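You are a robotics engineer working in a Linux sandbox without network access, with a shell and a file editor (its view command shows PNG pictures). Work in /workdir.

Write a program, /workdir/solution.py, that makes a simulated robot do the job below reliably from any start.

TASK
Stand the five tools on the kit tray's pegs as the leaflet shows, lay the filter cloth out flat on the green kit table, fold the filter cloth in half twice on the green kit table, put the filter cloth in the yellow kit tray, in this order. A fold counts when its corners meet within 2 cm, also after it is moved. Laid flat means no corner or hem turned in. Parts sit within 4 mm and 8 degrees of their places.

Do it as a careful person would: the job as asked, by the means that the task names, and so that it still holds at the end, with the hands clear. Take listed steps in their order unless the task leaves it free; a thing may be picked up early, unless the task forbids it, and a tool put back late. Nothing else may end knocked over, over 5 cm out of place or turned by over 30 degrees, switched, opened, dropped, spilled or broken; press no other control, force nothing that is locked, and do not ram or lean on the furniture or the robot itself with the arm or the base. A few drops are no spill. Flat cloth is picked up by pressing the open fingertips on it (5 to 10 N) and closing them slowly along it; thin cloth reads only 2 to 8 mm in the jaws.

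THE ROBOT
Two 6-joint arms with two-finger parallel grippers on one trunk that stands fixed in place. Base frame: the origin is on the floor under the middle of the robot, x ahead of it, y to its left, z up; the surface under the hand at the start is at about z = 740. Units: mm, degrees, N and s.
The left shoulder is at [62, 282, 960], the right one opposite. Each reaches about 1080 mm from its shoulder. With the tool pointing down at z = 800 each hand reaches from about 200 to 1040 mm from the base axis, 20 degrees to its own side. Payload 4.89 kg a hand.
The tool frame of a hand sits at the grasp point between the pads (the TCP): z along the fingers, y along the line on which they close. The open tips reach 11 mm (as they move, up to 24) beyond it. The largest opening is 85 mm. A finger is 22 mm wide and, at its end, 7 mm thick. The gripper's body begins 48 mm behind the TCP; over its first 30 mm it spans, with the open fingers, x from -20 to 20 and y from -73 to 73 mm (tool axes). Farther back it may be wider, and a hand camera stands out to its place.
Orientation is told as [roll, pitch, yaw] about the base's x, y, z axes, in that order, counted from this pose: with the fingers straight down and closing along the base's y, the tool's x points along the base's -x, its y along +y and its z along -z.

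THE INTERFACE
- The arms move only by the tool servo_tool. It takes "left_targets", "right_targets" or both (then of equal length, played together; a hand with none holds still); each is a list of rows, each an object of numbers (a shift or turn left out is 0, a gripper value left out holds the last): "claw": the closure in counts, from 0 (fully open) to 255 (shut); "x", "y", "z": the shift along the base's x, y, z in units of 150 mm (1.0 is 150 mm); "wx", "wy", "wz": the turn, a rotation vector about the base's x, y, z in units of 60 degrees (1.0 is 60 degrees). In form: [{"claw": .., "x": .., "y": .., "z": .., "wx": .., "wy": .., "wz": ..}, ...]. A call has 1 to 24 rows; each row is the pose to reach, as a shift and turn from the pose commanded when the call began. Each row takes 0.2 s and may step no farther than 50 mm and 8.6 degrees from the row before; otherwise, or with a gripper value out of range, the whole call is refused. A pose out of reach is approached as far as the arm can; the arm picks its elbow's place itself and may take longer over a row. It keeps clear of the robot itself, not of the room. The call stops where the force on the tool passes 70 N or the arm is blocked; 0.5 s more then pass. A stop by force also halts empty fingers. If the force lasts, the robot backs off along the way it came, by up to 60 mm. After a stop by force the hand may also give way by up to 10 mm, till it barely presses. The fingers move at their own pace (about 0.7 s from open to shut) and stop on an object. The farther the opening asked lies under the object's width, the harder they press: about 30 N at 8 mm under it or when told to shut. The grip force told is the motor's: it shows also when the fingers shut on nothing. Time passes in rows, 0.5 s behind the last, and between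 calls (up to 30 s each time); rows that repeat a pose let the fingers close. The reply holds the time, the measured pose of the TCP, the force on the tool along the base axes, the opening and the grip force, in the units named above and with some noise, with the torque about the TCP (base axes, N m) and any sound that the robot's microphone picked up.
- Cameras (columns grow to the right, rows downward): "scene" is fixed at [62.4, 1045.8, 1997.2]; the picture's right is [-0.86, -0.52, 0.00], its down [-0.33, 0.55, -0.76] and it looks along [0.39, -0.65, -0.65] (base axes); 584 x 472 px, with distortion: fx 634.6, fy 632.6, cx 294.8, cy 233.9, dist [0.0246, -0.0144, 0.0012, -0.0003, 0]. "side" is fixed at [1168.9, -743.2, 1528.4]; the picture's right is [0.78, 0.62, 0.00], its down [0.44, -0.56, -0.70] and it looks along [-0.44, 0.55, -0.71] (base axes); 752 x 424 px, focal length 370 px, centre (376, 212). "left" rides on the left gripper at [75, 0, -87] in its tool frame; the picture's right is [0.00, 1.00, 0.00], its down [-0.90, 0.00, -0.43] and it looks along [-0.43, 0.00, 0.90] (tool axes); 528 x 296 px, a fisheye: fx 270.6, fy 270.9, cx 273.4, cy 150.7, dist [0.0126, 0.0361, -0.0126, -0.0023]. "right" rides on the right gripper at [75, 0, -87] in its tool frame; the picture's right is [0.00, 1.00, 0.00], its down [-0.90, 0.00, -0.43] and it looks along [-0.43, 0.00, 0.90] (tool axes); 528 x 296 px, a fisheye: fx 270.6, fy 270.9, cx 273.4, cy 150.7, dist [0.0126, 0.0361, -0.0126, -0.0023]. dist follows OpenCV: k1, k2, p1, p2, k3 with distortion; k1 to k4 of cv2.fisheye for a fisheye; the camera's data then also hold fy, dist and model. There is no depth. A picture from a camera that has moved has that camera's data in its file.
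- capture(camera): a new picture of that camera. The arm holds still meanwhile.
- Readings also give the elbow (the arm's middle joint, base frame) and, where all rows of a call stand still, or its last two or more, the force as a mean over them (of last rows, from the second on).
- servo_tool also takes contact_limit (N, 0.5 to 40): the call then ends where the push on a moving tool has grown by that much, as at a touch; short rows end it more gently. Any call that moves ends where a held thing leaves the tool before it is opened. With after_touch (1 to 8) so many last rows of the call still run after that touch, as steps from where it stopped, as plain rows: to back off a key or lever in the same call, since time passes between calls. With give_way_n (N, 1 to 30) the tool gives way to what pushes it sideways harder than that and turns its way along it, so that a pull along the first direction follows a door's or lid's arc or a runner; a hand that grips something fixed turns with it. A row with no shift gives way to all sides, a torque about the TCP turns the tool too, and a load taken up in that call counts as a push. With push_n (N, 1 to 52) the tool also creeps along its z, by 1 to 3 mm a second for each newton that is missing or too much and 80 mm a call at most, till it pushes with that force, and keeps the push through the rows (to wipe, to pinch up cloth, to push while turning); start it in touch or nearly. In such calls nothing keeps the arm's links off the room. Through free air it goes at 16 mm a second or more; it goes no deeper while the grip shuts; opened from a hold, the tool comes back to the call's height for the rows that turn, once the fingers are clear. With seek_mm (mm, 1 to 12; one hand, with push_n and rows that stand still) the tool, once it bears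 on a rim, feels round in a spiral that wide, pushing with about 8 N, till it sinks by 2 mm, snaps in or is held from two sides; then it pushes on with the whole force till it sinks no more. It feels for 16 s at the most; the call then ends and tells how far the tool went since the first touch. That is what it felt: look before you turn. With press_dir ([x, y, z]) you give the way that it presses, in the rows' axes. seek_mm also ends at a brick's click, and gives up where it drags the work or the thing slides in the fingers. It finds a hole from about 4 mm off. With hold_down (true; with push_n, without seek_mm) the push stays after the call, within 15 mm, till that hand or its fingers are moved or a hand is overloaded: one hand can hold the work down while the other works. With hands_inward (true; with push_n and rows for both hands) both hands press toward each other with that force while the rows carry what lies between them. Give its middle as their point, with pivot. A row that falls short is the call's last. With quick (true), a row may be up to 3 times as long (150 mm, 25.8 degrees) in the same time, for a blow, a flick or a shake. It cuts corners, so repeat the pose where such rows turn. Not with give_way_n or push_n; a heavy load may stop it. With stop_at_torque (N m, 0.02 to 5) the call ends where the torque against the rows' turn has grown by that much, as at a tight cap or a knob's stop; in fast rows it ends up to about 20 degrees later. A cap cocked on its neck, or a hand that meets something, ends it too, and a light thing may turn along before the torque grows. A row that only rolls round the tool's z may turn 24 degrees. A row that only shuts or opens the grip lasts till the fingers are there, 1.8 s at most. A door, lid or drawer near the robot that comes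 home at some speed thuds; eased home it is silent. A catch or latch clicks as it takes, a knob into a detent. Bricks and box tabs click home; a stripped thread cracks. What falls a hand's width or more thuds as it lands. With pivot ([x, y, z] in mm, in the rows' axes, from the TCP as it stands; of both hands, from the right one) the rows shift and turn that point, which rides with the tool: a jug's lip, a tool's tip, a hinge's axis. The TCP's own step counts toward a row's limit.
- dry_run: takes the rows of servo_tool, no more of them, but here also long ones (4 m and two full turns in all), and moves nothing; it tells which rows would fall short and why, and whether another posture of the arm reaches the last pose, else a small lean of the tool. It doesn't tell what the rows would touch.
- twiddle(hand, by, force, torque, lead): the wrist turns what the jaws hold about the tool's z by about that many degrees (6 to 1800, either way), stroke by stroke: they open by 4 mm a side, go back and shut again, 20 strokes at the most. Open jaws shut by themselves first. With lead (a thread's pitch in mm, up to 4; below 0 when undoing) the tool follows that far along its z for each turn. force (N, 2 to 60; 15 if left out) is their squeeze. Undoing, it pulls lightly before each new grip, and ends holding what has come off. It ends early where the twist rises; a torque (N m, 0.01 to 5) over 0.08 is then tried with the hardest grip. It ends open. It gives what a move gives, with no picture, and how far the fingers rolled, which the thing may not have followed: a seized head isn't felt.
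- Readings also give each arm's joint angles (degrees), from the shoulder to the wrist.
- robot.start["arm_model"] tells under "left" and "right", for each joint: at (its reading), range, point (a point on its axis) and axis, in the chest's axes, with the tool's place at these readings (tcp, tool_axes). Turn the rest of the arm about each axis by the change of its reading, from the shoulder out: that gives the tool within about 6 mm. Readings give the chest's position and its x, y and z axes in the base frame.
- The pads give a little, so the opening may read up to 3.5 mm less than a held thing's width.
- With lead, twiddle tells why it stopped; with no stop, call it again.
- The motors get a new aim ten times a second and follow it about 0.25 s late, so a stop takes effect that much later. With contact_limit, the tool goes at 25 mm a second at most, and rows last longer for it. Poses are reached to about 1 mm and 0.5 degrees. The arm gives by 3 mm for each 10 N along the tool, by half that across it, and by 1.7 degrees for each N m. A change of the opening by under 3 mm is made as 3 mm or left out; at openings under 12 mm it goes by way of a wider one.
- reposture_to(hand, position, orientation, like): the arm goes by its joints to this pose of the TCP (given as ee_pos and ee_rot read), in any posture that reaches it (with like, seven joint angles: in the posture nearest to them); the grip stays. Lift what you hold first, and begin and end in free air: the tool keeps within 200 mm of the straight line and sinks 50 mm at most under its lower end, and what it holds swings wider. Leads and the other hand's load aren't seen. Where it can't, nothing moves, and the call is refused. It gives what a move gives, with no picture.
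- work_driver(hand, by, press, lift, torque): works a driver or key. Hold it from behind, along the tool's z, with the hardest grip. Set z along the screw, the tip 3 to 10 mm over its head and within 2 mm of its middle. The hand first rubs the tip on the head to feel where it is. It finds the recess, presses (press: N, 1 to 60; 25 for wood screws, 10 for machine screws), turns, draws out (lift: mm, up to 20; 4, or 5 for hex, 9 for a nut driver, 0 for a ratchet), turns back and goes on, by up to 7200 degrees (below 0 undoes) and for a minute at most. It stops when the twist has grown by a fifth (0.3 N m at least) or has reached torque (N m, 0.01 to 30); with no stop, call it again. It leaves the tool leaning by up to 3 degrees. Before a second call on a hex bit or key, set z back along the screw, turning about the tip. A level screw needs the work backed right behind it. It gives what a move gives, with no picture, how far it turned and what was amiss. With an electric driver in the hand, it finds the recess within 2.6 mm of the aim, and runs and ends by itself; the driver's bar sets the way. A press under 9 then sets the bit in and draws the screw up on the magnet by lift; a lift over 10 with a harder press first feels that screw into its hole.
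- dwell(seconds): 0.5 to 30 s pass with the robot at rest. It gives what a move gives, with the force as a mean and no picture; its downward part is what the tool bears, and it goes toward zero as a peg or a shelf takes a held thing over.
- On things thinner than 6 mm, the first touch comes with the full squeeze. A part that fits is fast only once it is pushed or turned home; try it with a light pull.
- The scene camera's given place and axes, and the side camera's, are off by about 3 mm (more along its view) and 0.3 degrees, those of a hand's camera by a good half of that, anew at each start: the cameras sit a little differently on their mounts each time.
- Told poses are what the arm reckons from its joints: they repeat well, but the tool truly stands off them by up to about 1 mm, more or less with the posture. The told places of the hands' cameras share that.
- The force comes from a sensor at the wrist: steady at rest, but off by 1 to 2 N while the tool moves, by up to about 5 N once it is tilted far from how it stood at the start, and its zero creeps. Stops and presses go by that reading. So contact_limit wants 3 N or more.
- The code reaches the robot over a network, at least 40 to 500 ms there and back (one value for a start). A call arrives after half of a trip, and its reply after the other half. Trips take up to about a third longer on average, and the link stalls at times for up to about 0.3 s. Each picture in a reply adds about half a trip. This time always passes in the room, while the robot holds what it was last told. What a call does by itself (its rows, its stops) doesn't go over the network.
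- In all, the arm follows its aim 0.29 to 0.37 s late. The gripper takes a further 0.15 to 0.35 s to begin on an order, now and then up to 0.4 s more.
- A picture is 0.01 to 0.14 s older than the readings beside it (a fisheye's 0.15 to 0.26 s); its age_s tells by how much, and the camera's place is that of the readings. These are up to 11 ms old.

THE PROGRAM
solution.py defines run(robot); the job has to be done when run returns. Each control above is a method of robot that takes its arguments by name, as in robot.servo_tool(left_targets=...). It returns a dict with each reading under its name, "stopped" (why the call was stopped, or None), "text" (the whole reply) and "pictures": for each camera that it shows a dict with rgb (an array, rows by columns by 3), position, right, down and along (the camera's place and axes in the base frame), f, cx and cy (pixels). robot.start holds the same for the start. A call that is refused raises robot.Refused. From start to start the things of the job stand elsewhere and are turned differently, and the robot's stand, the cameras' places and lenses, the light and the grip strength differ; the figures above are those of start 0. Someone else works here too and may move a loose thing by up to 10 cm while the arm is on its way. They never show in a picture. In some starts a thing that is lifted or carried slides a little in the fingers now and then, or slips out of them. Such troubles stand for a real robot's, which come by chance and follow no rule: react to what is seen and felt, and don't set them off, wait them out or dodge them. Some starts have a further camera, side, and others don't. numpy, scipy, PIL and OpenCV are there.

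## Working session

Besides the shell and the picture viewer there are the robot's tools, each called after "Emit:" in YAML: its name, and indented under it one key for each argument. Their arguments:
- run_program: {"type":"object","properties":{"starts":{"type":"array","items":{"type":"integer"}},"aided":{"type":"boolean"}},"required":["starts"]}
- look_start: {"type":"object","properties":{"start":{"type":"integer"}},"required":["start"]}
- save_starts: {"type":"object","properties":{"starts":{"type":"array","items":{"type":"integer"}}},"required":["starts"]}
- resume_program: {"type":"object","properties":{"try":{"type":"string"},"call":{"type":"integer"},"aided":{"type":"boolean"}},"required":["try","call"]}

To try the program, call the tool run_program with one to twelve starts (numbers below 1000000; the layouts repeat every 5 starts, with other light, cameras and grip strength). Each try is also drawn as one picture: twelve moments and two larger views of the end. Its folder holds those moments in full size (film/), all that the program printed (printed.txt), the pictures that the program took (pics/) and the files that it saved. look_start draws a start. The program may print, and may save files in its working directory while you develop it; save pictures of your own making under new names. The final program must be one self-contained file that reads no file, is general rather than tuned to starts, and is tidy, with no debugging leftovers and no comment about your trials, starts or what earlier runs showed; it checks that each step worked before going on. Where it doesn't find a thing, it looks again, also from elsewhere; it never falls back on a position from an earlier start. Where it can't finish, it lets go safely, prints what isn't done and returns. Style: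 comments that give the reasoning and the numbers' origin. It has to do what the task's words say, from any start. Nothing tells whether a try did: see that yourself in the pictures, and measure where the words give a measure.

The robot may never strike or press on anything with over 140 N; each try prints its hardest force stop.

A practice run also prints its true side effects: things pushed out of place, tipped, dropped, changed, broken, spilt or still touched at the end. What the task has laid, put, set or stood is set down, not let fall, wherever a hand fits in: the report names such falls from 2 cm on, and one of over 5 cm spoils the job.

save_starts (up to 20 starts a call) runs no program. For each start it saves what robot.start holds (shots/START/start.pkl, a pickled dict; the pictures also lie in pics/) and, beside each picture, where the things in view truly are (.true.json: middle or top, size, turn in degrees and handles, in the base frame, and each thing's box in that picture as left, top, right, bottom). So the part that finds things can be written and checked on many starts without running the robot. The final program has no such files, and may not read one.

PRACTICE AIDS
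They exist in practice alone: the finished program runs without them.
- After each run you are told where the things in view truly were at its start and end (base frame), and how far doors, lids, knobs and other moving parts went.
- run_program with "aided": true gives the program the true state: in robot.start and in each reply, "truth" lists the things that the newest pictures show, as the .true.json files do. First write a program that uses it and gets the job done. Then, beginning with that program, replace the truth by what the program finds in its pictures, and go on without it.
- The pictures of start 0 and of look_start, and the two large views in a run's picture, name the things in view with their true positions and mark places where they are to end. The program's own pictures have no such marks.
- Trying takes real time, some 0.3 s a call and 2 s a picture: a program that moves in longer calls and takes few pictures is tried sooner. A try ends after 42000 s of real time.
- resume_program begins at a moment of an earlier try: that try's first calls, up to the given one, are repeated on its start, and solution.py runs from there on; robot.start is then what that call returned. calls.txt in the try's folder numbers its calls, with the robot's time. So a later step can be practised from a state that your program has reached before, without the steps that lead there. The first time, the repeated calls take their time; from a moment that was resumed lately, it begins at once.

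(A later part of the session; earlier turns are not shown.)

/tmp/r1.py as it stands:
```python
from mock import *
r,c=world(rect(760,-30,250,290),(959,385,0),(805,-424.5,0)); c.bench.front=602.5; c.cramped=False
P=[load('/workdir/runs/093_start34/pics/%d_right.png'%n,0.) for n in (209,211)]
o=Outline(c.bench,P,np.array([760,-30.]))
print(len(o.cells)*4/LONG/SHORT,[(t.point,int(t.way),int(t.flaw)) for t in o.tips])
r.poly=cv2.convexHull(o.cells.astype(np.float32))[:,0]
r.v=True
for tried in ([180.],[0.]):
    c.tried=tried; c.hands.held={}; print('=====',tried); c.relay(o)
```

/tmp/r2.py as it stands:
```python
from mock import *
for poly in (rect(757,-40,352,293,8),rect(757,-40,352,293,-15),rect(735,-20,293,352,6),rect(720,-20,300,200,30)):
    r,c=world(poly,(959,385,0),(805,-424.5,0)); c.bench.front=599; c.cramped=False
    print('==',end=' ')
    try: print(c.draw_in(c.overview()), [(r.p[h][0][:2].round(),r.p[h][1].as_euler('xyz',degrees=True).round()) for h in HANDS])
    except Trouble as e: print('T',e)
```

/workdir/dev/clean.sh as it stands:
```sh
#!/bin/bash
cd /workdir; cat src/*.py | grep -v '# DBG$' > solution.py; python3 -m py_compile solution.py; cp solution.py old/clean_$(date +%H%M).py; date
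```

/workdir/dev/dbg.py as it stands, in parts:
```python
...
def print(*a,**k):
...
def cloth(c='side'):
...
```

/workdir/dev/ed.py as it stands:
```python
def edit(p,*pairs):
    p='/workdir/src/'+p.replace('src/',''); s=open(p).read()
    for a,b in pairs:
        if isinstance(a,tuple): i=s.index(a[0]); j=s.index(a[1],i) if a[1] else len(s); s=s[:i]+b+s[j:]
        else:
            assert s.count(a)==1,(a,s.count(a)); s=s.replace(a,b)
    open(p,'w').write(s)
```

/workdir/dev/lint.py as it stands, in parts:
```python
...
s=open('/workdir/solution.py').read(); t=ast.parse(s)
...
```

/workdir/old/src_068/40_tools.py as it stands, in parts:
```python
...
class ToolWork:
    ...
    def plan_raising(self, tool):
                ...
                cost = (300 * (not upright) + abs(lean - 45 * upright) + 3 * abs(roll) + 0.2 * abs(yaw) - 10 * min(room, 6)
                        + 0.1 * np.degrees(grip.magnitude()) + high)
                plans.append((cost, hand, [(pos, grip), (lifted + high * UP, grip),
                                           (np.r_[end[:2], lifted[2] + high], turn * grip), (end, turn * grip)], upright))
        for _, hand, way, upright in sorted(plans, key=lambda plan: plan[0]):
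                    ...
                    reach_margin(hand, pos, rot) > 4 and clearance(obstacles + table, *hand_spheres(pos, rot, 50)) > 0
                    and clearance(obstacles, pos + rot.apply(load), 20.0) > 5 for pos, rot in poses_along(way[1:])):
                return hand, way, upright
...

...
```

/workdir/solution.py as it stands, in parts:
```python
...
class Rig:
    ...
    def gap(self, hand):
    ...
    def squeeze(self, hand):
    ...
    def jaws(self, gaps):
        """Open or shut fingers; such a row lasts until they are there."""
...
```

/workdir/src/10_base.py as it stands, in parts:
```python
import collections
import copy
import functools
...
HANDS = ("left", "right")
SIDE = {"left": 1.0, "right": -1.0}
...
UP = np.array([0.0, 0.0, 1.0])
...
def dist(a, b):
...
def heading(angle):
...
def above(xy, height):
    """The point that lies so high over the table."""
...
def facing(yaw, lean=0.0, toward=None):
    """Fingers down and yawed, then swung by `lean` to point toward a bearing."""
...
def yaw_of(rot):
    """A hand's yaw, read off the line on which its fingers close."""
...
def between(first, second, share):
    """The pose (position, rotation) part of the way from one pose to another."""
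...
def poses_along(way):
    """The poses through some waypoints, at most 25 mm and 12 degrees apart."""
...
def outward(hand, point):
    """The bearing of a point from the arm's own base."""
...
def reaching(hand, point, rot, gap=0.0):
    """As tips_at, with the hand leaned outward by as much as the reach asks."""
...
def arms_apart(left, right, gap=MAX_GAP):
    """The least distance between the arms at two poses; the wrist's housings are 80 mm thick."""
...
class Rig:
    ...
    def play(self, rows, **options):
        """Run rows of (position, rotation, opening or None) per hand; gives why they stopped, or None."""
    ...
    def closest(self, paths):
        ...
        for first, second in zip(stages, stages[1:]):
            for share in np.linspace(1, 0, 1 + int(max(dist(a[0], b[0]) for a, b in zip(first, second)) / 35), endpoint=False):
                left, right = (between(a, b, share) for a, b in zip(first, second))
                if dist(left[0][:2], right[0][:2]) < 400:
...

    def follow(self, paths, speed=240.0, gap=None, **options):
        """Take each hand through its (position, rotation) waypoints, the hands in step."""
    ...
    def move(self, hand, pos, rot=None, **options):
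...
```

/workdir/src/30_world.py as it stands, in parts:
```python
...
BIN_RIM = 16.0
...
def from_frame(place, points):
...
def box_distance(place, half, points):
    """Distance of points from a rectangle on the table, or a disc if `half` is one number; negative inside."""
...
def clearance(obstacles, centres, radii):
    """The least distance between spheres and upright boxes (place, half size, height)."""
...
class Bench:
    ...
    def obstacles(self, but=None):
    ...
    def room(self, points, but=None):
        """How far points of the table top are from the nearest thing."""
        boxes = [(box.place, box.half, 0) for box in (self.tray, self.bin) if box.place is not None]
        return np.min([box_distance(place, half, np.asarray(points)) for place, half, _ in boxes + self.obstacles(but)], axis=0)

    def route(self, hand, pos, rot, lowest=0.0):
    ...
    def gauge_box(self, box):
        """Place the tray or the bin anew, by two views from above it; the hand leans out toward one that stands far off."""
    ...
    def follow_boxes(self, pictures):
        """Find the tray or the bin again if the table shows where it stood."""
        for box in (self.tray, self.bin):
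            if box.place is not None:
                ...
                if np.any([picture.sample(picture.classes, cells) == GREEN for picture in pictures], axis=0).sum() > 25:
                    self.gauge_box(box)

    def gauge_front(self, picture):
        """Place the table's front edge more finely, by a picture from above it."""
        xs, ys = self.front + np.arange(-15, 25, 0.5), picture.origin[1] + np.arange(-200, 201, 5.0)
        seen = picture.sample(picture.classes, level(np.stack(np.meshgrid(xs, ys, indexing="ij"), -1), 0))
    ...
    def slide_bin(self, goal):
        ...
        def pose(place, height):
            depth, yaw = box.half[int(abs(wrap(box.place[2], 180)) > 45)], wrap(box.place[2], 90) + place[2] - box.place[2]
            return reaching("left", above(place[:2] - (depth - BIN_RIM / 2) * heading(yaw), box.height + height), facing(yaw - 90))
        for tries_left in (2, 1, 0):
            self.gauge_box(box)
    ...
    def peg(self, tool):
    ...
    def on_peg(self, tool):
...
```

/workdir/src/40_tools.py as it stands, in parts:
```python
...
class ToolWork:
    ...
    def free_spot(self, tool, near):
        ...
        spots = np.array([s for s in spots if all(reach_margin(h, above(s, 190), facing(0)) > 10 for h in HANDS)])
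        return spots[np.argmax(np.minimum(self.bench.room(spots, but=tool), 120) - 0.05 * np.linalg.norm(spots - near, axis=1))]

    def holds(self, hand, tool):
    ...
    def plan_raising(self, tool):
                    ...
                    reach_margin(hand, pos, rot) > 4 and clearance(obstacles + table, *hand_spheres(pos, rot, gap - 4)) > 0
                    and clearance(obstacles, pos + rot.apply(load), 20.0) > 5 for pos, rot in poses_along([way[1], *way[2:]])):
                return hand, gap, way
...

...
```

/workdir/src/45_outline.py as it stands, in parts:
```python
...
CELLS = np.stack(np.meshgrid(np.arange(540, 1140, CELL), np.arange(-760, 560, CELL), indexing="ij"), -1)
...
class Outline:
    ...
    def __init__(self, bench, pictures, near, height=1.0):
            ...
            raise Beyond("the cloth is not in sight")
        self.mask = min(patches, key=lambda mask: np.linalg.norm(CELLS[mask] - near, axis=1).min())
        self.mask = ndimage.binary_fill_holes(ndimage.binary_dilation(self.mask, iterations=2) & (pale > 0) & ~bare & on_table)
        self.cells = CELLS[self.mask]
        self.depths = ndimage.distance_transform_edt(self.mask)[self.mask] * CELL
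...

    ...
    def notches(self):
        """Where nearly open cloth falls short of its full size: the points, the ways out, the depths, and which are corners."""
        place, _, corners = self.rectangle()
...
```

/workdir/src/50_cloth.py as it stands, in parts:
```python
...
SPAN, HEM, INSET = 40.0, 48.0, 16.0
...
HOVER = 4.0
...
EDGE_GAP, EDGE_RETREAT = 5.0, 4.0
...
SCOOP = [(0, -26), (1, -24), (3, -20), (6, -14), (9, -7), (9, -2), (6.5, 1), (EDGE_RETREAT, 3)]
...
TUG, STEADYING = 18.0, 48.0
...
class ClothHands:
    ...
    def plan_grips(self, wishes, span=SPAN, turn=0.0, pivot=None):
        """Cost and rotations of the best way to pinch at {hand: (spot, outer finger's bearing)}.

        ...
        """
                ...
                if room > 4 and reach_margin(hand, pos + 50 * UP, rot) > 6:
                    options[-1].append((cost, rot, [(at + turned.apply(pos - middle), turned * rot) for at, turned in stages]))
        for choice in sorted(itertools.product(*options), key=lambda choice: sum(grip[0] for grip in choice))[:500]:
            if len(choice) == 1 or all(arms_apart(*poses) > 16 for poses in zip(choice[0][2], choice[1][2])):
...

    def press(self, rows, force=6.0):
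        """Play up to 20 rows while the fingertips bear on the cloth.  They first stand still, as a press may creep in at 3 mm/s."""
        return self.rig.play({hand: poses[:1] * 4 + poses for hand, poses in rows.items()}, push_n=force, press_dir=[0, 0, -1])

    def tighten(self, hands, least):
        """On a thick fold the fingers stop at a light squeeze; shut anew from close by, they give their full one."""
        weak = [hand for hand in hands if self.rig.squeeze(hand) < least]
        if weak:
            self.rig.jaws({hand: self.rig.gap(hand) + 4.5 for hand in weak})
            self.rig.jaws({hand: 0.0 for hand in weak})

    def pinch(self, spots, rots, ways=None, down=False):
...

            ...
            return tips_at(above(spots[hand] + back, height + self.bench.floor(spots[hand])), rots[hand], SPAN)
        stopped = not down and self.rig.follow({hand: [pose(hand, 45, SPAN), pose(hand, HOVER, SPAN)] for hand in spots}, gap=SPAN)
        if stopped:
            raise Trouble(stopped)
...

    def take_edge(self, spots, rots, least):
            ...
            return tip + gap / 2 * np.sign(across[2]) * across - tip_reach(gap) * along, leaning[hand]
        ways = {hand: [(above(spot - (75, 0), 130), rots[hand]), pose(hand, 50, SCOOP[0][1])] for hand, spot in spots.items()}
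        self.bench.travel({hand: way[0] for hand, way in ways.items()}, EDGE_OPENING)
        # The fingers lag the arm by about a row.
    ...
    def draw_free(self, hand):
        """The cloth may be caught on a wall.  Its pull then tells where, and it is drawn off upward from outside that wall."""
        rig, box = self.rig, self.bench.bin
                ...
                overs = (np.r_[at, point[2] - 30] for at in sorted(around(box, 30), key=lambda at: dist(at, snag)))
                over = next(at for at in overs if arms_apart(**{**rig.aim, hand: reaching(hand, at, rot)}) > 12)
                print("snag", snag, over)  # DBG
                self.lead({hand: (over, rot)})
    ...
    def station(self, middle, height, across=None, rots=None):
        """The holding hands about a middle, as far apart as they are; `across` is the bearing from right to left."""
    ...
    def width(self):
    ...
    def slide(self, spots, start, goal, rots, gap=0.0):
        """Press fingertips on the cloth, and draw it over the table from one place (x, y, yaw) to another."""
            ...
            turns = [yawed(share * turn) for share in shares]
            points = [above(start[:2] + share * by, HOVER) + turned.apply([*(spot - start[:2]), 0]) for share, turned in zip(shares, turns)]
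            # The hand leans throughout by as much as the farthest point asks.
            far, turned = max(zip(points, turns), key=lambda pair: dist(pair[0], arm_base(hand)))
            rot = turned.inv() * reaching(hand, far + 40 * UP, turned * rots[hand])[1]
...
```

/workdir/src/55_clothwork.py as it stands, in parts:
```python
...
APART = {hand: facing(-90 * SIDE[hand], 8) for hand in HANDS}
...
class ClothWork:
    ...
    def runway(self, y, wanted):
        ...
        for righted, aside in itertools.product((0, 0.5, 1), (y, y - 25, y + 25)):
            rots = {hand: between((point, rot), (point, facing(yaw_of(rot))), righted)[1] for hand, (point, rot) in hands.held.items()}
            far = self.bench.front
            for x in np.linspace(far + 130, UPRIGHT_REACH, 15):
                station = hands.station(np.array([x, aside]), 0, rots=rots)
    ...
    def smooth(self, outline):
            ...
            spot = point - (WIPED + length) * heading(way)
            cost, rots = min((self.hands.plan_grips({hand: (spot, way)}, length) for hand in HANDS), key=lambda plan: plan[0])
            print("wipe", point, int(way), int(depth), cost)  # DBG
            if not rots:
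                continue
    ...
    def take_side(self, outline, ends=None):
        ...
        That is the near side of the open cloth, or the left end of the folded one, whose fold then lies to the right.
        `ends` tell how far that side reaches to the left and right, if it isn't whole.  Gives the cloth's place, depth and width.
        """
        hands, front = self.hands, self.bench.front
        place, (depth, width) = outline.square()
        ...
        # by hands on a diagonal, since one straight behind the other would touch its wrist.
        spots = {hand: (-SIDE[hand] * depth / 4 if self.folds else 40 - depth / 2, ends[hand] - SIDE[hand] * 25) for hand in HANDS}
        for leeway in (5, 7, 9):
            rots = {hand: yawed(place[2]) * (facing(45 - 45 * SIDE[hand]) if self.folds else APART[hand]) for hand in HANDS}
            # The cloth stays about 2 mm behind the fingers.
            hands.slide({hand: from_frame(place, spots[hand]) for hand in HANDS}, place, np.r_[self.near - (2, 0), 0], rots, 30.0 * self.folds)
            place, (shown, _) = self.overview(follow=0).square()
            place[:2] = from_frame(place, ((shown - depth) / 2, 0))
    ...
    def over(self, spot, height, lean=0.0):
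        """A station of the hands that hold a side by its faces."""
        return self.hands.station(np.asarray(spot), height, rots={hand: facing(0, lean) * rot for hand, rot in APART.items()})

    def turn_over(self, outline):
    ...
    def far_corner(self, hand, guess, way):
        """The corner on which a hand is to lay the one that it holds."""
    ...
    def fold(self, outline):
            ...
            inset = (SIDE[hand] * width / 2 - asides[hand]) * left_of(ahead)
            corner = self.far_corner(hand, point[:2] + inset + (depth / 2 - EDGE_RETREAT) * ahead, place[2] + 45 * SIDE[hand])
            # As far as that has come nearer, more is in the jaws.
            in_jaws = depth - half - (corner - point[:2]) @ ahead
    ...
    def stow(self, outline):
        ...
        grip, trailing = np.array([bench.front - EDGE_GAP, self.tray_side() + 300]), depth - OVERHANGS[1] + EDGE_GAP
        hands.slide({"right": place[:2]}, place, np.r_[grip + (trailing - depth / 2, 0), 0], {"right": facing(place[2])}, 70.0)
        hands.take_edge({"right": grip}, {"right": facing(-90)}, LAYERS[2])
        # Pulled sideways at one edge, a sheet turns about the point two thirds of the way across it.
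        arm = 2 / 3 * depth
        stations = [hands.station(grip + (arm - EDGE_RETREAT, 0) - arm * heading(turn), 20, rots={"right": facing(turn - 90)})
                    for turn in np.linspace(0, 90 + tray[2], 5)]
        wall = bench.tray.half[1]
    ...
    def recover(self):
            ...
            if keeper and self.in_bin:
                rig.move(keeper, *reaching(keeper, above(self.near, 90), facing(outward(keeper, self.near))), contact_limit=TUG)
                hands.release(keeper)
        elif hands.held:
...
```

```bash
cd /workdir/dev; grep -h "tighten" ../runs/09[56]*/log.txt | cut -c1-170; cat > /tmp/e2.py <<'E'
from ed import edit
edit('10_base.py',
('''import collections
''','''"""Stand five tools on a kit tray's pegs; lay a filter cloth flat, fold it in half twice and put it in the tray.

Everything is found in the hand cameras' pictures.  Each step is checked by a picture or by what the hand feels;
where a check fails, the hands are freed, the table is looked over again and the step is repeated.
"""
import collections
'''),
('''            for share in np.linspace(1, 0, 1 + int(max(dist(a[0], b[0]) for a, b in zip(first, second)) / 35), endpoint=False):
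''','''            length = max(dist(a[0], b[0]) for a, b in zip(first, second))
            for share in np.linspace(1, 0, 1 + int(length / 35), endpoint=False):
'''))
edit('30_world.py',
('''        boxes = [(box.place, box.half, 0) for box in (self.tray, self.bin) if box.place is not None]
        return np.min([box_distance(place, half, np.asarray(points)) for place, half, _ in boxes + self.obstacles(but)], axis=0)
''','''        boxes = [(box.place, box.half, 0) for box in (self.tray, self.bin) if box.place is not None] + self.obstacles(but)
        return np.min([box_distance(place, half, np.asarray(points)) for place, half, _ in boxes], axis=0)
'''),
('''            return reaching("left", above(place[:2] - (depth - BIN_RIM / 2) * heading(yaw), box.height + height), facing(yaw - 90))
''','''            rim = place[:2] - (depth - BIN_RIM / 2) * heading(yaw)
            return reaching("left", above(rim, box.height + height), facing(yaw - 90))
'''),
('''        """Find the tray or the bin again if the table shows where it stood."""
''','''        """Find the tray or the bin again if the table shows where it stood; tools on their pegs go with the tray."""
        seated = [tool for tool in self.tools if self.on_peg(tool)]
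'''),
('''                    self.gauge_box(box)

''','''                    self.gauge_box(box)
        for tool in seated:
            tool.place[:2] = self.peg(tool)

'''))
edit('40_tools.py',
('''        return spots[np.argmax(np.minimum(self.bench.room(spots, but=tool), 120) - 0.05 * np.linalg.norm(spots - near, axis=1))]
''','''        room = np.minimum(self.bench.room(spots, but=tool), 120)
        return spots[np.argmax(room - 0.05 * np.linalg.norm(spots - near, axis=1))]
'''),
('''clearance(obstacles, pos + rot.apply(load), 20.0) > 5 for pos, rot in poses_along([way[1], *way[2:]])):''',
 '''clearance(obstacles, pos + rot.apply(load), 20.0) > 5 for pos, rot in poses_along(way[1:])):'''))
edit('45_outline.py',
('''        self.mask = min(patches, key=lambda mask: np.linalg.norm(CELLS[mask] - near, axis=1).min())
        self.mask = ndimage.binary_fill_holes(ndimage.binary_dilation(self.mask, iterations=2) & (pale > 0) & ~bare & on_table)
''','''        nearest = min(patches, key=lambda mask: np.linalg.norm(CELLS[mask] - near, axis=1).min())
        self.mask = ndimage.binary_fill_holes(ndimage.binary_dilation(nearest, iterations=2) & (pale > 0) & ~bare & on_table)
'''),
('''"""Where nearly open cloth falls short of its full size: the points, the ways out, the depths, and which are corners."""''',
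 '''"""Where nearly open cloth falls short of its size: the points, the ways out, the depths, and which are corners."""'''))
edit('50_cloth.py',
('''                    options[-1].append((cost, rot, [(at + turned.apply(pos - middle), turned * rot) for at, turned in stages]))
''','''                    poses = [(at + turned.apply(pos - middle), turned * rot) for at, turned in stages]
                    options[-1].append((cost, rot, poses))
'''),
('''        """Play up to 20 rows while the fingertips bear on the cloth.  They first stand still, as a press may creep in at 3 mm/s."""
        return self.rig.play({hand: poses[:1] * 4 + poses for hand, poses in rows.items()}, push_n=force, press_dir=[0, 0, -1])
''','''        """Play up to 20 rows while the fingertips bear on the cloth."""
        # They first stand still, as a press may creep in at 3 mm/s.
        rows = {hand: poses[:1] * 4 + poses for hand, poses in rows.items()}
        return self.rig.play(rows, push_n=force, press_dir=[0, 0, -1])
'''),
('''        stopped = not down and self.rig.follow({hand: [pose(hand, 45, SPAN), pose(hand, HOVER, SPAN)] for hand in spots}, gap=SPAN)
''','''        descent = {hand: [pose(hand, 45, SPAN), pose(hand, HOVER, SPAN)] for hand in spots}
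        stopped = not down and self.rig.follow(descent, gap=SPAN)
'''),
('''        ways = {hand: [(above(spot - (75, 0), 130), rots[hand]), pose(hand, 50, SCOOP[0][1])] for hand, spot in spots.items()}
''','''        ways = {hand: [(above(spots[hand] - (75, 0), 130), rots[hand]), pose(hand, 50, SCOOP[0][1])] for hand in spots}
'''),
('''"""The cloth may be caught on a wall.  Its pull then tells where, and it is drawn off upward from outside that wall."""''',
 '''"""The cloth may be caught on a wall.  Its pull tells where, and it is drawn off upward from outside that wall."""'''),
('''                over = next(at for at in overs if arms_apart(**{**rig.aim, hand: reaching(hand, at, rot)}) > 12)
''','''                free = (at for at in overs if arms_apart(**{**rig.aim, hand: reaching(hand, at, rot)}) > 12)
                over = next(free, point - 30 * UP)
'''),
('''            points = [above(start[:2] + share * by, HOVER) + turned.apply([*(spot - start[:2]), 0]) for share, turned in zip(shares, turns)]
''','''            points = [above(start[:2] + share * by, HOVER) + turned.apply([*(spot - start[:2]), 0])
                      for share, turned in zip(shares, turns)]
'''))
edit('55_clothwork.py',
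('''            rots = {hand: between((point, rot), (point, facing(yaw_of(rot))), righted)[1] for hand, (point, rot) in hands.held.items()}
''','''            rots = {hand: between((point, rot), (point, facing(yaw_of(rot))), righted)[1]
                    for hand, (point, rot) in hands.held.items()}
'''),
('''            cost, rots = min((self.hands.plan_grips({hand: (spot, way)}, length) for hand in HANDS), key=lambda plan: plan[0])
            print("wipe", point, int(way), int(depth), cost)  # DBG
''','''            _, rots = min((self.hands.plan_grips({hand: (spot, way)}, length) for hand in HANDS), key=lambda plan: plan[0])
            print("wipe", point, int(way), int(depth), _)  # DBG
'''),
('''        `ends` tell how far that side reaches to the left and right, if it isn't whole.  Gives the cloth's place, depth and width.
''','''        `ends` tell how far that side reaches to the left and right, if it isn't whole.
        Gives the cloth's place, depth and width.
'''),
('''        spots = {hand: (-SIDE[hand] * depth / 4 if self.folds else 40 - depth / 2, ends[hand] - SIDE[hand] * 25) for hand in HANDS}
''','''        spots = {hand: (-SIDE[hand] * depth / 4 if self.folds else 40 - depth / 2, ends[hand] - SIDE[hand] * 25)
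                 for hand in HANDS}
'''),
('''            hands.slide({hand: from_frame(place, spots[hand]) for hand in HANDS}, place, np.r_[self.near - (2, 0), 0], rots, 30.0 * self.folds)
''','''            goal = np.r_[self.near - (2, 0), 0]
            hands.slide({hand: from_frame(place, spots[hand]) for hand in HANDS}, place, goal, rots, 30.0 * self.folds)
'''),
('''        return self.hands.station(np.asarray(spot), height, rots={hand: facing(0, lean) * rot for hand, rot in APART.items()})
''','''        rots = {hand: facing(0, lean) * rot for hand, rot in APART.items()}
        return self.hands.station(np.asarray(spot), height, rots=rots)
'''),
('''            corner = self.far_corner(hand, point[:2] + inset + (depth / 2 - EDGE_RETREAT) * ahead, place[2] + 45 * SIDE[hand])
''','''            guess = point[:2] + inset + (depth / 2 - EDGE_RETREAT) * ahead
            corner = self.far_corner(hand, guess, place[2] + 45 * SIDE[hand])
'''),
('''        hands.slide({"right": place[:2]}, place, np.r_[grip + (trailing - depth / 2, 0), 0], {"right": facing(place[2])}, 70.0)
''','''        goal = np.r_[grip + (trailing - depth / 2, 0), 0]
        hands.slide({"right": place[:2]}, place, goal, {"right": facing(place[2])}, 70.0)
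'''),
('''        stations = [hands.station(grip + (arm - EDGE_RETREAT, 0) - arm * heading(turn), 20, rots={"right": facing(turn - 90)})
''','''        pivot = grip + (arm - EDGE_RETREAT, 0)
        stations = [hands.station(pivot - arm * heading(turn), 20, rots={"right": facing(turn - 90)})
'''),
('''                rig.move(keeper, *reaching(keeper, above(self.near, 90), facing(outward(keeper, self.near))), contact_limit=TUG)
''','''                over_bin = reaching(keeper, above(self.near, 90), facing(outward(keeper, self.near)))
                rig.move(keeper, *over_bin, contact_limit=TUG)
'''))
E
python3 - < /tmp/e2.py; ./clean.sh; python3 lint.py; (python3 m5.py | grep -v -E "^(left|right) far|in jaws|^slid" | tr '\n' ' '; python3 m6.py | tail -2; python3 m4.py | tail -5; python3 m7.py 2 3 | tail -4; python3 - < /tmp/r2.py | grep -c True; python3 - </tmp/r1.py | grep runway) 2>&1 | cut -c1-400
```

```text
121 t273/378 jaws<tighten L [923.9,270.7,43.7] [0,0,-10] F[0,0,-1] g7.3/0
122 t275/387 jaws<tighten L [923.9,270.7,43.8] [0,0,-10] F[0,0,-1] g3.1/18
155 t370/848 jaws<tighten R [737.4,-212.7,26.1] [0,4,-75] F[0,1,2] g11.5/0
156 t373/875 jaws<tighten R [737.9,-212.5,26.0] [0,4,-75] F[0,0,3] g3.8/21
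274 t674/1682 jaws<tighten L [859.3,115.1,27.1] [1,-8,-82] F[1,0,2] g10.5/0
275 t680/1721 jaws<tighten L [859.0,115.1,26.9] [1,-8,-82] F[1,0,2] g2.8/4
138 t290/403 jaws<tighten L [933.6,232.3,63.6] [0,0,-12] F[0,0,1] g8.8/0
139 t291/409 jaws<tighten L [933.6,232.4,63.6] [0,0,-12] F[0,1,0] g3.2/37
172 t379/721 jaws<tighten R [719.1,-181.6,28.7] [0,0,-13] F[-1,-1,2] g9.2/0
173 t381/738 jaws<tighten R [719.8,-181.4,28.9] [0,0,-13] F[-1,0,2] g3.6/36
191 t429/905 jaws<tighten L [638.4,72.6,28.0] [0,-24,-26] F[0,1,3] g8.3/0
192 t435/933 jaws<tighten L [638.4,72.7,28.6] [0,-24,-26] F[-1,1,1] g2.4/18
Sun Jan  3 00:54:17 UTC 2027
== over long t 47 == over short t 47 == fold y t 45 == fold x t 45 == fold 45 t 47 == fold2 t 48 == fold2b t 48 == stow t 39 == stowb t 39 wipe [620.   89.2] -179 12 3.573836502189714
True
Traceback (most recent call last):
  File "/workdir/dev/m4.py", line 9, in <module>
    for i in range(1+(name=='dogearfar')): c.advance()
                                           ~~~~~~~~~^^
  File "lib", line 2302, in advance
  File "lib", line 2130, in open_further
  File "lib", line 2196, in turn_over
  File "lib", line 2174, in take_side
Trouble: the cloth does not slide to the table's edge
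wipe [973. 119.] 45 22 9.695966346573261
folds 0 excess [-2.  1.] fill 0.999 flaws [22, 50, 829, 54] [796. -28. 180.] 0
slid [ 44.2 -22.    0. ] 350.0 294.0
slid [ 44.2 -22.    0. ] 350.0 294.0
slid [ 44.2 -22.    0. ] 350.0 294.0
0 upholstery tool [ 889. -218. -125.] ok 1 right 53 up 5
1 blower cone [697. 290.  42.] ok 1 left 54 up 5
2 upholstery tool [ 698. -222.  -43.] ok 2 right 54 up 5
Counter({'ok': 3})
4
runway 0 882.0 846.5 25.0
runway 0 882.0 846.5 25.0
```

```bash
cd /workdir/dev; cat > /tmp/e2.py <<'E'
from ed import edit
edit('50_cloth.py',
('''        weak = [hand for hand in hands if self.rig.squeeze(hand) < least]
        if weak:
            self.rig.jaws({hand: self.rig.gap(hand) + 4.5 for hand in weak})
            self.rig.jaws({hand: 0.0 for hand in weak})
''','''        for _ in range(2):
            weak = [hand for hand in hands if self.rig.squeeze(hand) < least]
            if weak:
                self.rig.jaws({hand: self.rig.gap(hand) + 4.5 for hand in weak})
                self.rig.jaws({hand: 0.0 for hand in weak})
'''))
E
python3 - < /tmp/e2.py; ./clean.sh; python3 lint.py; python3 - </tmp/r1.py | grep -c runway; grep -n -A9 "def tighten" ../solution.py; md5sum ../solution.py
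```

```text
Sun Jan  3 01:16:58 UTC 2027
2
1559:    def tighten(self, hands, least):
1560-        """On a thick fold the fingers stop at a light squeeze; shut anew from close by, they give their full one."""
1561-        for _ in range(2):
1562-            weak = [hand for hand in hands if self.rig.squeeze(hand) < least]
1563-            if weak:
1564-                self.rig.jaws({hand: self.rig.gap(hand) + 4.5 for hand in weak})
1565-                self.rig.jaws({hand: 0.0 for hand in weak})
1566-
1567-    def pinch(self, spots, rots, ways=None, down=False):
1568-        """Press open fingertips on the cloth and close them on the spots.
af45eb2c544a632fc214b9fdf7b2be06  ../solution.py
```

Emit:
run_program:
  starts: [30]

```text
start 30: the program ran to its end; ended at 828 s after 340 calls; force stops 0; side effects: none; picture: runs/097_start30/film.png
truly, at the start (base frame, mm): crevice tool middle [763.0, 327.0, 807.0], turned -56.0 degrees; blower cone middle [661.0, 285.0, 792.0], turned -100.0 degrees; dusting brush middle [749.0, 252.0, 778.0], turned -87.0 degrees; stepped adaptor middle [661.0, 145.0, 781.0], turned -68.0 degrees; upholstery tool middle [760.0, 167.0, 777.0], turned -64.0 degrees; filter cloth middle [940.0, 253.0, 772.0], its own corners [[887.0, 219.0, 749.0], [941.0, 145.0, 749.0], [999.0, 251.0, 765.0], [958.0, 372.0, 774.0]], 19% lying open; green kit table top [965.0, -100.0, 740.0], turned -90.0 degrees; yellow kit tray top [762.0, -425.0, 744.0], turned -90.0 degrees; kit tray middle [805.0, -425.0, 755.0], turned -90.0 degrees
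truly, at the end (base frame, mm): crevice tool middle [918.0, -324.0, 811.0], turned -90.0 degrees; blower cone middle [918.0, -368.0, 796.0], turned -95.0 degrees; dusting brush middle [918.0, -422.0, 782.0], turned -11.0 degrees; stepped adaptor middle [918.0, -477.0, 785.0], turned -46.0 degrees; upholstery tool middle [918.0, -522.0, 781.0], turned 89.0 degrees; filter cloth middle [765.0, -419.0, 748.0], its own corners [[696.0, -329.0, 756.0], [701.0, -328.0, 754.0], [704.0, -332.0, 749.0], [699.0, -334.0, 745.0]], 26% lying open; green kit table top [965.0, -100.0, 740.0], turned -90.0 degrees; yellow kit tray top [763.0, -425.0, 744.0], turned -90.0 degrees; kit tray middle [805.0, -424.0, 755.0], turned -90.0 degrees
upholstery tool: the upholstery tool is no longer where it was
upholstery tool: the right hand fell short
```

```bash
cd /workdir; cd dev; ls ../runs/097_start30/pics | grep png | sort -n | tr '\n' ' ' | cut -c1-1200; python3 raw.py 97 30 95 150 4 380
```

```text
000_left.png 000_right.png 000_scene.png 000_side.png 002_left.png 003_right.png 006_left.png 007_right.png 010_right.png 012_right.png 015_right.png 017_left.png 032_right.png 040_right.png 048_left.png 063_right.png 071_right.png 079_right.png 088_right.png 095_right.png 107_right.png 134_right.png 139_left.png 140_right.png 142_left.png 143_right.png 146_left.png 148_right.png 150_left.png 151_right.png 153_left.png 155_left.png 158_left.png 169_left.png 170_right.png 172_right.png 180_right.png 187_right.png 189_right.png 191_left.png 193_left.png 196_left.png 197_right.png 199_left.png 200_right.png 202_left.png 218_left.png 220_left.png 228_left.png 231_left.png 233_right.png 235_right.png 237_right.png 238_left.png 249_right.png 251_right.png 254_left.png 255_right.png 268_right.png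 270_right.png 272_right.png 273_left.png 284_right.png 287_right.png 293_right.png 295_right.png 304_right.png 306_right.png 313_right.png 315_right.png 321_left.png 322_right.png 329_right.png 331_right.png 337_right.png 339_right.png 346_left.png 347_right.png 353_right.png 355_right.png 369_right.png 371_right.png 373_right.png 375_right.png 378_left.png 380_left.png 388_left.png 390_left.png 
```

View /workdir/runs/097_start30/film.png

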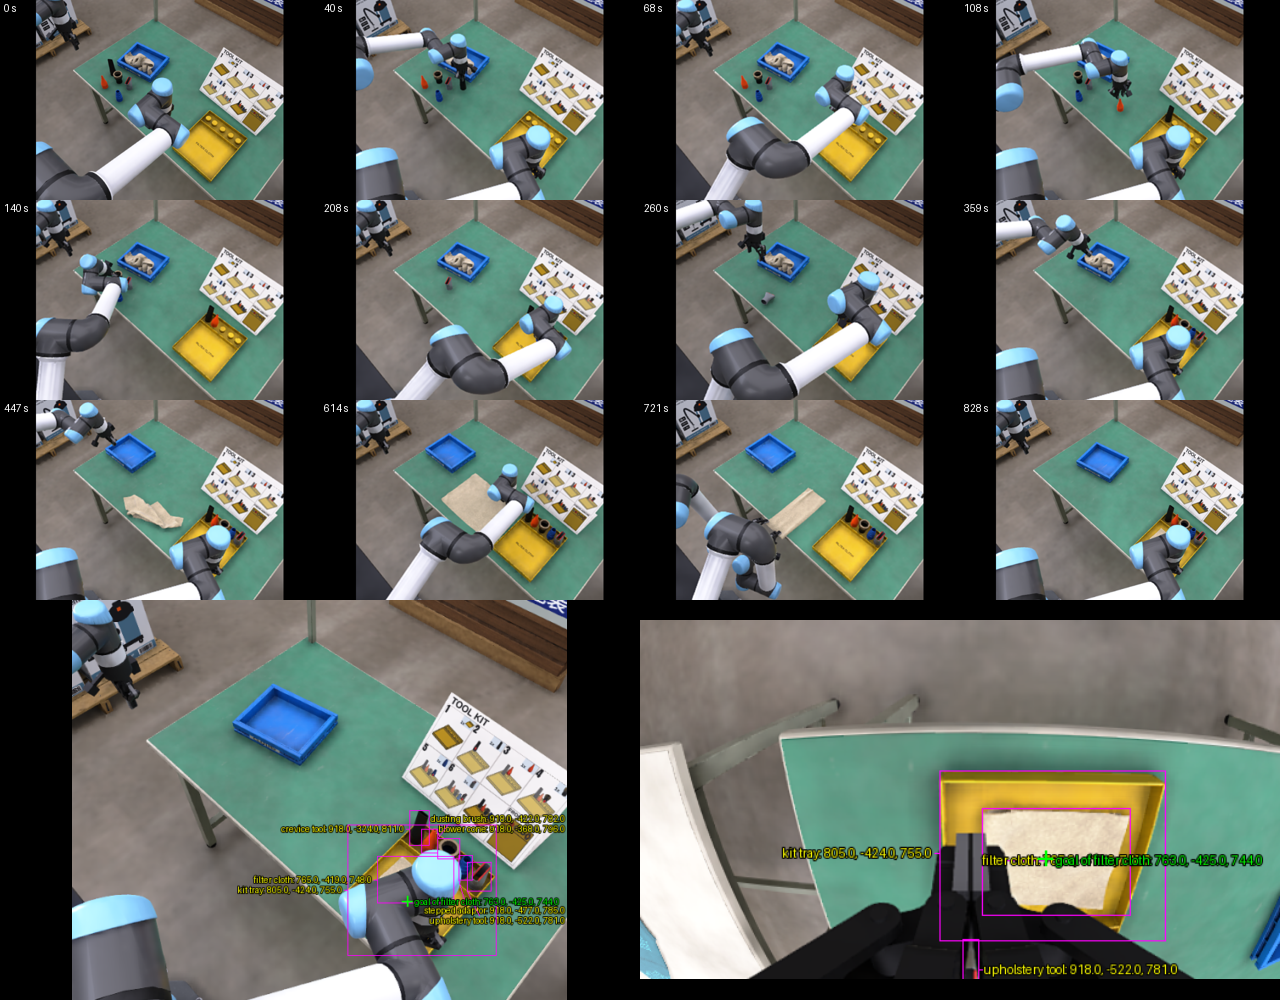

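View /workdir/tmp/a.png

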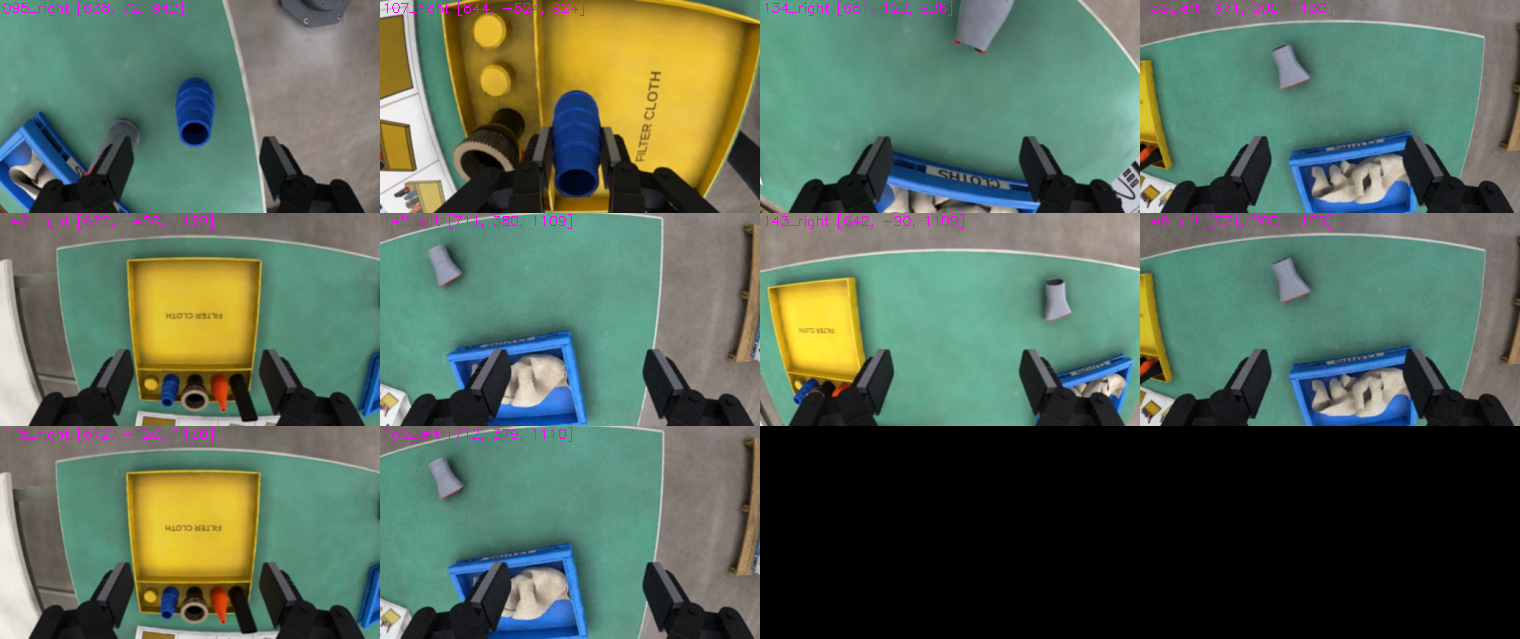

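```bash
cd /workdir/dev; python3 raw.py 97 30 151 190 4 380; sed -n 108,165p ../runs/097_start30/calls.txt | tr '\n' ';'
```

```text
108 259.6 s servo_tool;109 260.1 s capture;110 260.8 s capture;111 263.7 s servo_tool;112 264.2 s capture;113 264.8 s capture;114 270.1 s servo_tool;115 273.2 s servo_tool;116 273.8 s capture;117 274.6 s capture;118 278.1 s servo_tool;119 278.7 s capture;120 279.4 s capture;121 284.3 s servo_tool;122 284.8 s capture;123 287.6 s servo_tool;124 288.1 s capture;125 290.0 s servo_tool;126 290.5 s capture;127 294.4 s servo_tool;128 295.5 s servo_tool;129 297.9 s servo_tool;130 299.6 s servo_tool;131 304.1 s servo_tool;132 306.3 s servo_tool;133 308.0 s servo_tool;134 310.3 s servo_tool;135 313.0 s servo_tool;136 313.5 s capture;137 314.2 s capture;138 318.5 s servo_tool;139 319.0 s capture;140 321.0 s servo_tool;141 322.9 s servo_tool;142 324.6 s servo_tool;143 330.4 s servo_tool;144 336.1 s servo_tool;145 338.9 s servo_tool;146 339.5 s capture;147 341.2 s servo_tool;148 345.0 s servo_tool;149 346.6 s servo_tool;150 347.9 s servo_tool;151 349.9 s servo_tool;152 350.4 s capture;153 352.2 s servo_tool;154 352.7 s capture;155 355.6 s servo_tool;156 356.2 s capture;157 358.9 s servo_tool;158 359.4 s capture;159 362.3 s servo_tool;160 362.8 s capture;161 363.5 s capture;162 366.2 s servo_tool;163 366.8 s capture;164 367.4 s capture;165 371.8 s servo_tool;
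```

View /workdir/tmp/a.png

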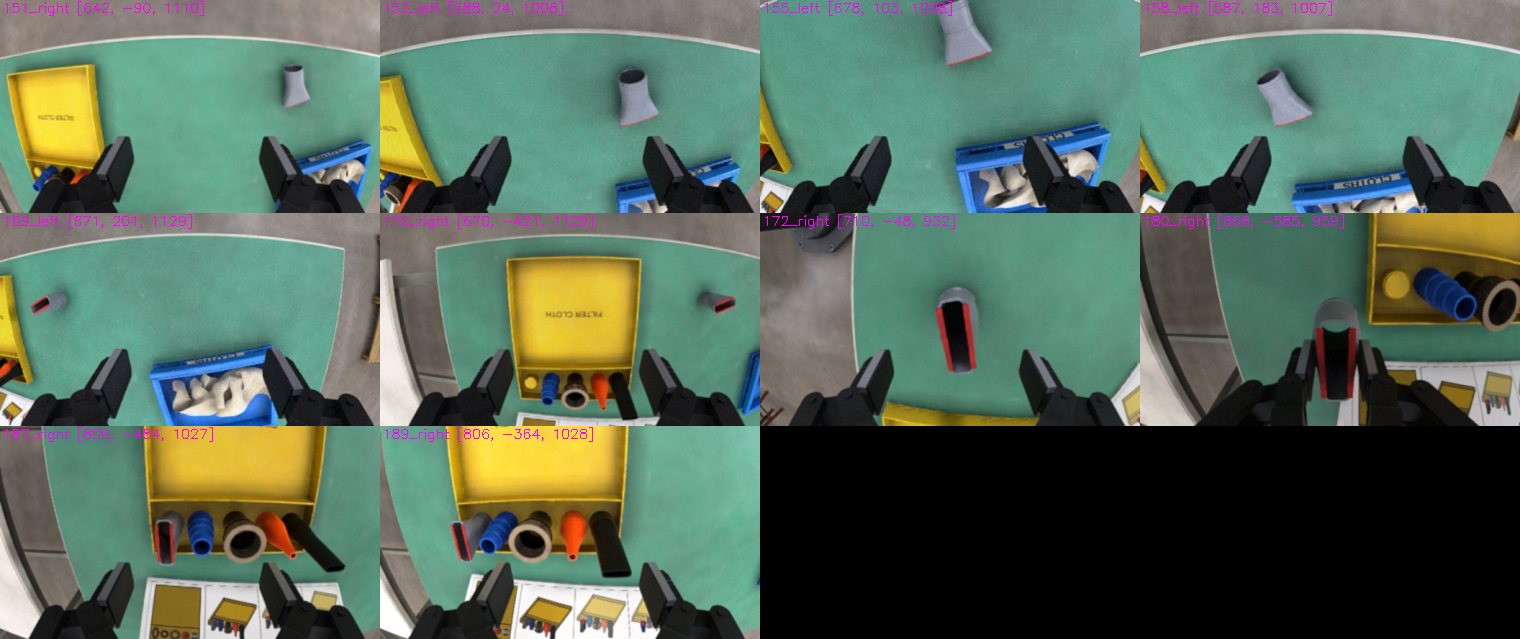

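Emit:
run_program:
  starts: [31]

```text
start 31: the program ran to its end; ended at 643 s after 287 calls; force stops 0; side effects: none; picture: runs/098_start31/film.png
truly, at the start (base frame, mm): crevice tool middle [787.0, 369.0, 807.0], turned -104.0 degrees; blower cone middle [739.0, 152.0, 792.0], turned -63.0 degrees; dusting brush middle [762.0, 249.0, 778.0], turned -91.0 degrees; stepped adaptor middle [670.0, 136.0, 781.0], turned -77.0 degrees; upholstery tool middle [758.0, 64.0, 777.0], turned -94.0 degrees; filter cloth middle [931.0, 262.0, 774.0], its own corners [[874.0, 213.0, 749.0], [950.0, 145.0, 749.0], [971.0, 297.0, 805.0], [887.0, 375.0, 766.0]], 22% lying open; green kit table top [965.0, -100.0, 740.0], turned -90.0 degrees; yellow kit tray top [762.0, -425.0, 744.0], turned -90.0 degrees; kit tray middle [805.0, -425.0, 755.0], turned -90.0 degrees
truly, at the end (base frame, mm): crevice tool middle [918.0, -324.0, 811.0], turned -90.0 degrees; blower cone middle [918.0, -369.0, 796.0], turned -59.0 degrees; dusting brush middle [918.0, -423.0, 782.0], turned -17.0 degrees; stepped adaptor middle [918.0, -477.0, 785.0], turned -16.0 degrees; upholstery tool middle [918.0, -522.0, 781.0], turned -88.0 degrees; filter cloth middle [758.0, -417.0, 748.0], its own corners [[686.0, -335.0, 745.0], [686.0, -335.0, 747.0], [687.0, -332.0, 748.0], [685.0, -333.0, 754.0]], 26% lying open; green kit table top [965.0, -100.0, 740.0], turned -90.0 degrees; yellow kit tray top [763.0, -424.0, 744.0], turned -90.0 degrees; kit tray middle [805.0, -424.0, 755.0], turned -90.0 degrees
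```

```bash
cd /workdir; md5sum solution.py; ls runs | tail -3
```

```text
af45eb2c544a632fc214b9fdf7b2be06  solution.py
096_start33
097_start30
098_start31
```

Emit:
run_program:
  starts: [37]

```text
start 37: the program ran to its end; ended at 930 s after 342 calls; force stops 0; side effects: none; picture: runs/099_start37/film.png
truly, at the start (base frame, mm): crevice tool middle [762.0, 348.0, 807.0], turned -93.0 degrees; blower cone middle [653.0, 300.0, 792.0], turned -72.0 degrees; dusting brush middle [761.0, 243.0, 778.0], turned -100.0 degrees; stepped adaptor middle [681.0, 186.0, 781.0], turned -104.0 degrees; upholstery tool middle [722.0, 104.0, 777.0], turned -66.0 degrees; filter cloth middle [941.0, 236.0, 777.0], its own corners [[895.0, 232.0, 764.0], [898.0, 140.0, 768.0], [1014.0, 299.0, 787.0], [921.0, 351.0, 744.0]], 18% lying open; green kit table top [965.0, -100.0, 740.0], turned -90.0 degrees; yellow kit tray top [762.0, -425.0, 744.0], turned -90.0 degrees
truly, at the end (base frame, mm): crevice tool middle [918.0, -325.0, 811.0], turned -90.0 degrees; blower cone middle [918.0, -369.0, 796.0], turned -47.0 degrees; dusting brush middle [918.0, -422.0, 782.0], turned -54.0 degrees; stepped adaptor middle [918.0, -477.0, 785.0], turned -89.0 degrees; upholstery tool middle [918.0, -522.0, 781.0], turned -91.0 degrees; filter cloth middle [760.0, -426.0, 749.0], its own corners [[674.0, -355.0, 751.0], [679.0, -358.0, 746.0], [674.0, -361.0, 745.0], [676.0, -360.0, 760.0]], 25% lying open; green kit table top [965.0, -100.0, 740.0], turned -90.0 degrees; yellow kit tray top [762.0, -425.0, 744.0], turned -90.0 degrees; kit tray middle [805.0, -425.0, 755.0], turned -90.0 degrees
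```

Emit:
run_program:
  starts: [38]

```text
start 38: the program ran to its end; ended at 819 s after 300 calls; force stops 0; side effects: none; picture: runs/100_start38/film.png
truly, at the start (base frame, mm): crevice tool middle [823.0, 356.0, 807.0], turned -56.0 degrees; blower cone middle [661.0, 290.0, 792.0], turned -73.0 degrees; dusting brush middle [762.0, 231.0, 778.0], turned -73.0 degrees; stepped adaptor middle [751.0, 127.0, 781.0], turned -116.0 degrees; upholstery tool middle [701.0, 38.0, 777.0], turned -79.0 degrees; filter cloth middle [937.0, 258.0, 779.0], its own corners [[881.0, 214.0, 749.0], [935.0, 151.0, 763.0], [999.0, 293.0, 800.0], [906.0, 338.0, 741.0]], 19% lying open; green kit table top [965.0, -100.0, 740.0], turned -90.0 degrees; yellow kit tray top [762.0, -425.0, 744.0], turned -90.0 degrees; cloth bin middle [932.0, 172.0, 762.0], turned -89.0 degrees
truly, at the end (base frame, mm): crevice tool middle [917.0, -325.0, 811.0], turned -90.0 degrees; blower cone middle [917.0, -369.0, 796.0], turned -63.0 degrees; dusting brush middle [918.0, -423.0, 782.0], turned 20.0 degrees; stepped adaptor middle [917.0, -477.0, 785.0], turned -68.0 degrees; upholstery tool middle [917.0, -523.0, 781.0], turned -90.0 degrees; filter cloth middle [760.0, -415.0, 748.0], its own corners [[676.0, -342.0, 748.0], [677.0, -344.0, 746.0], [676.0, -345.0, 745.0], [677.0, -344.0, 751.0]], 26% lying open; green kit table top [965.0, -100.0, 740.0], turned -90.0 degrees; yellow kit tray top [762.0, -425.0, 744.0], turned -90.0 degrees; kit tray middle [804.0, -425.0, 755.0], turned -90.0 degrees
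```

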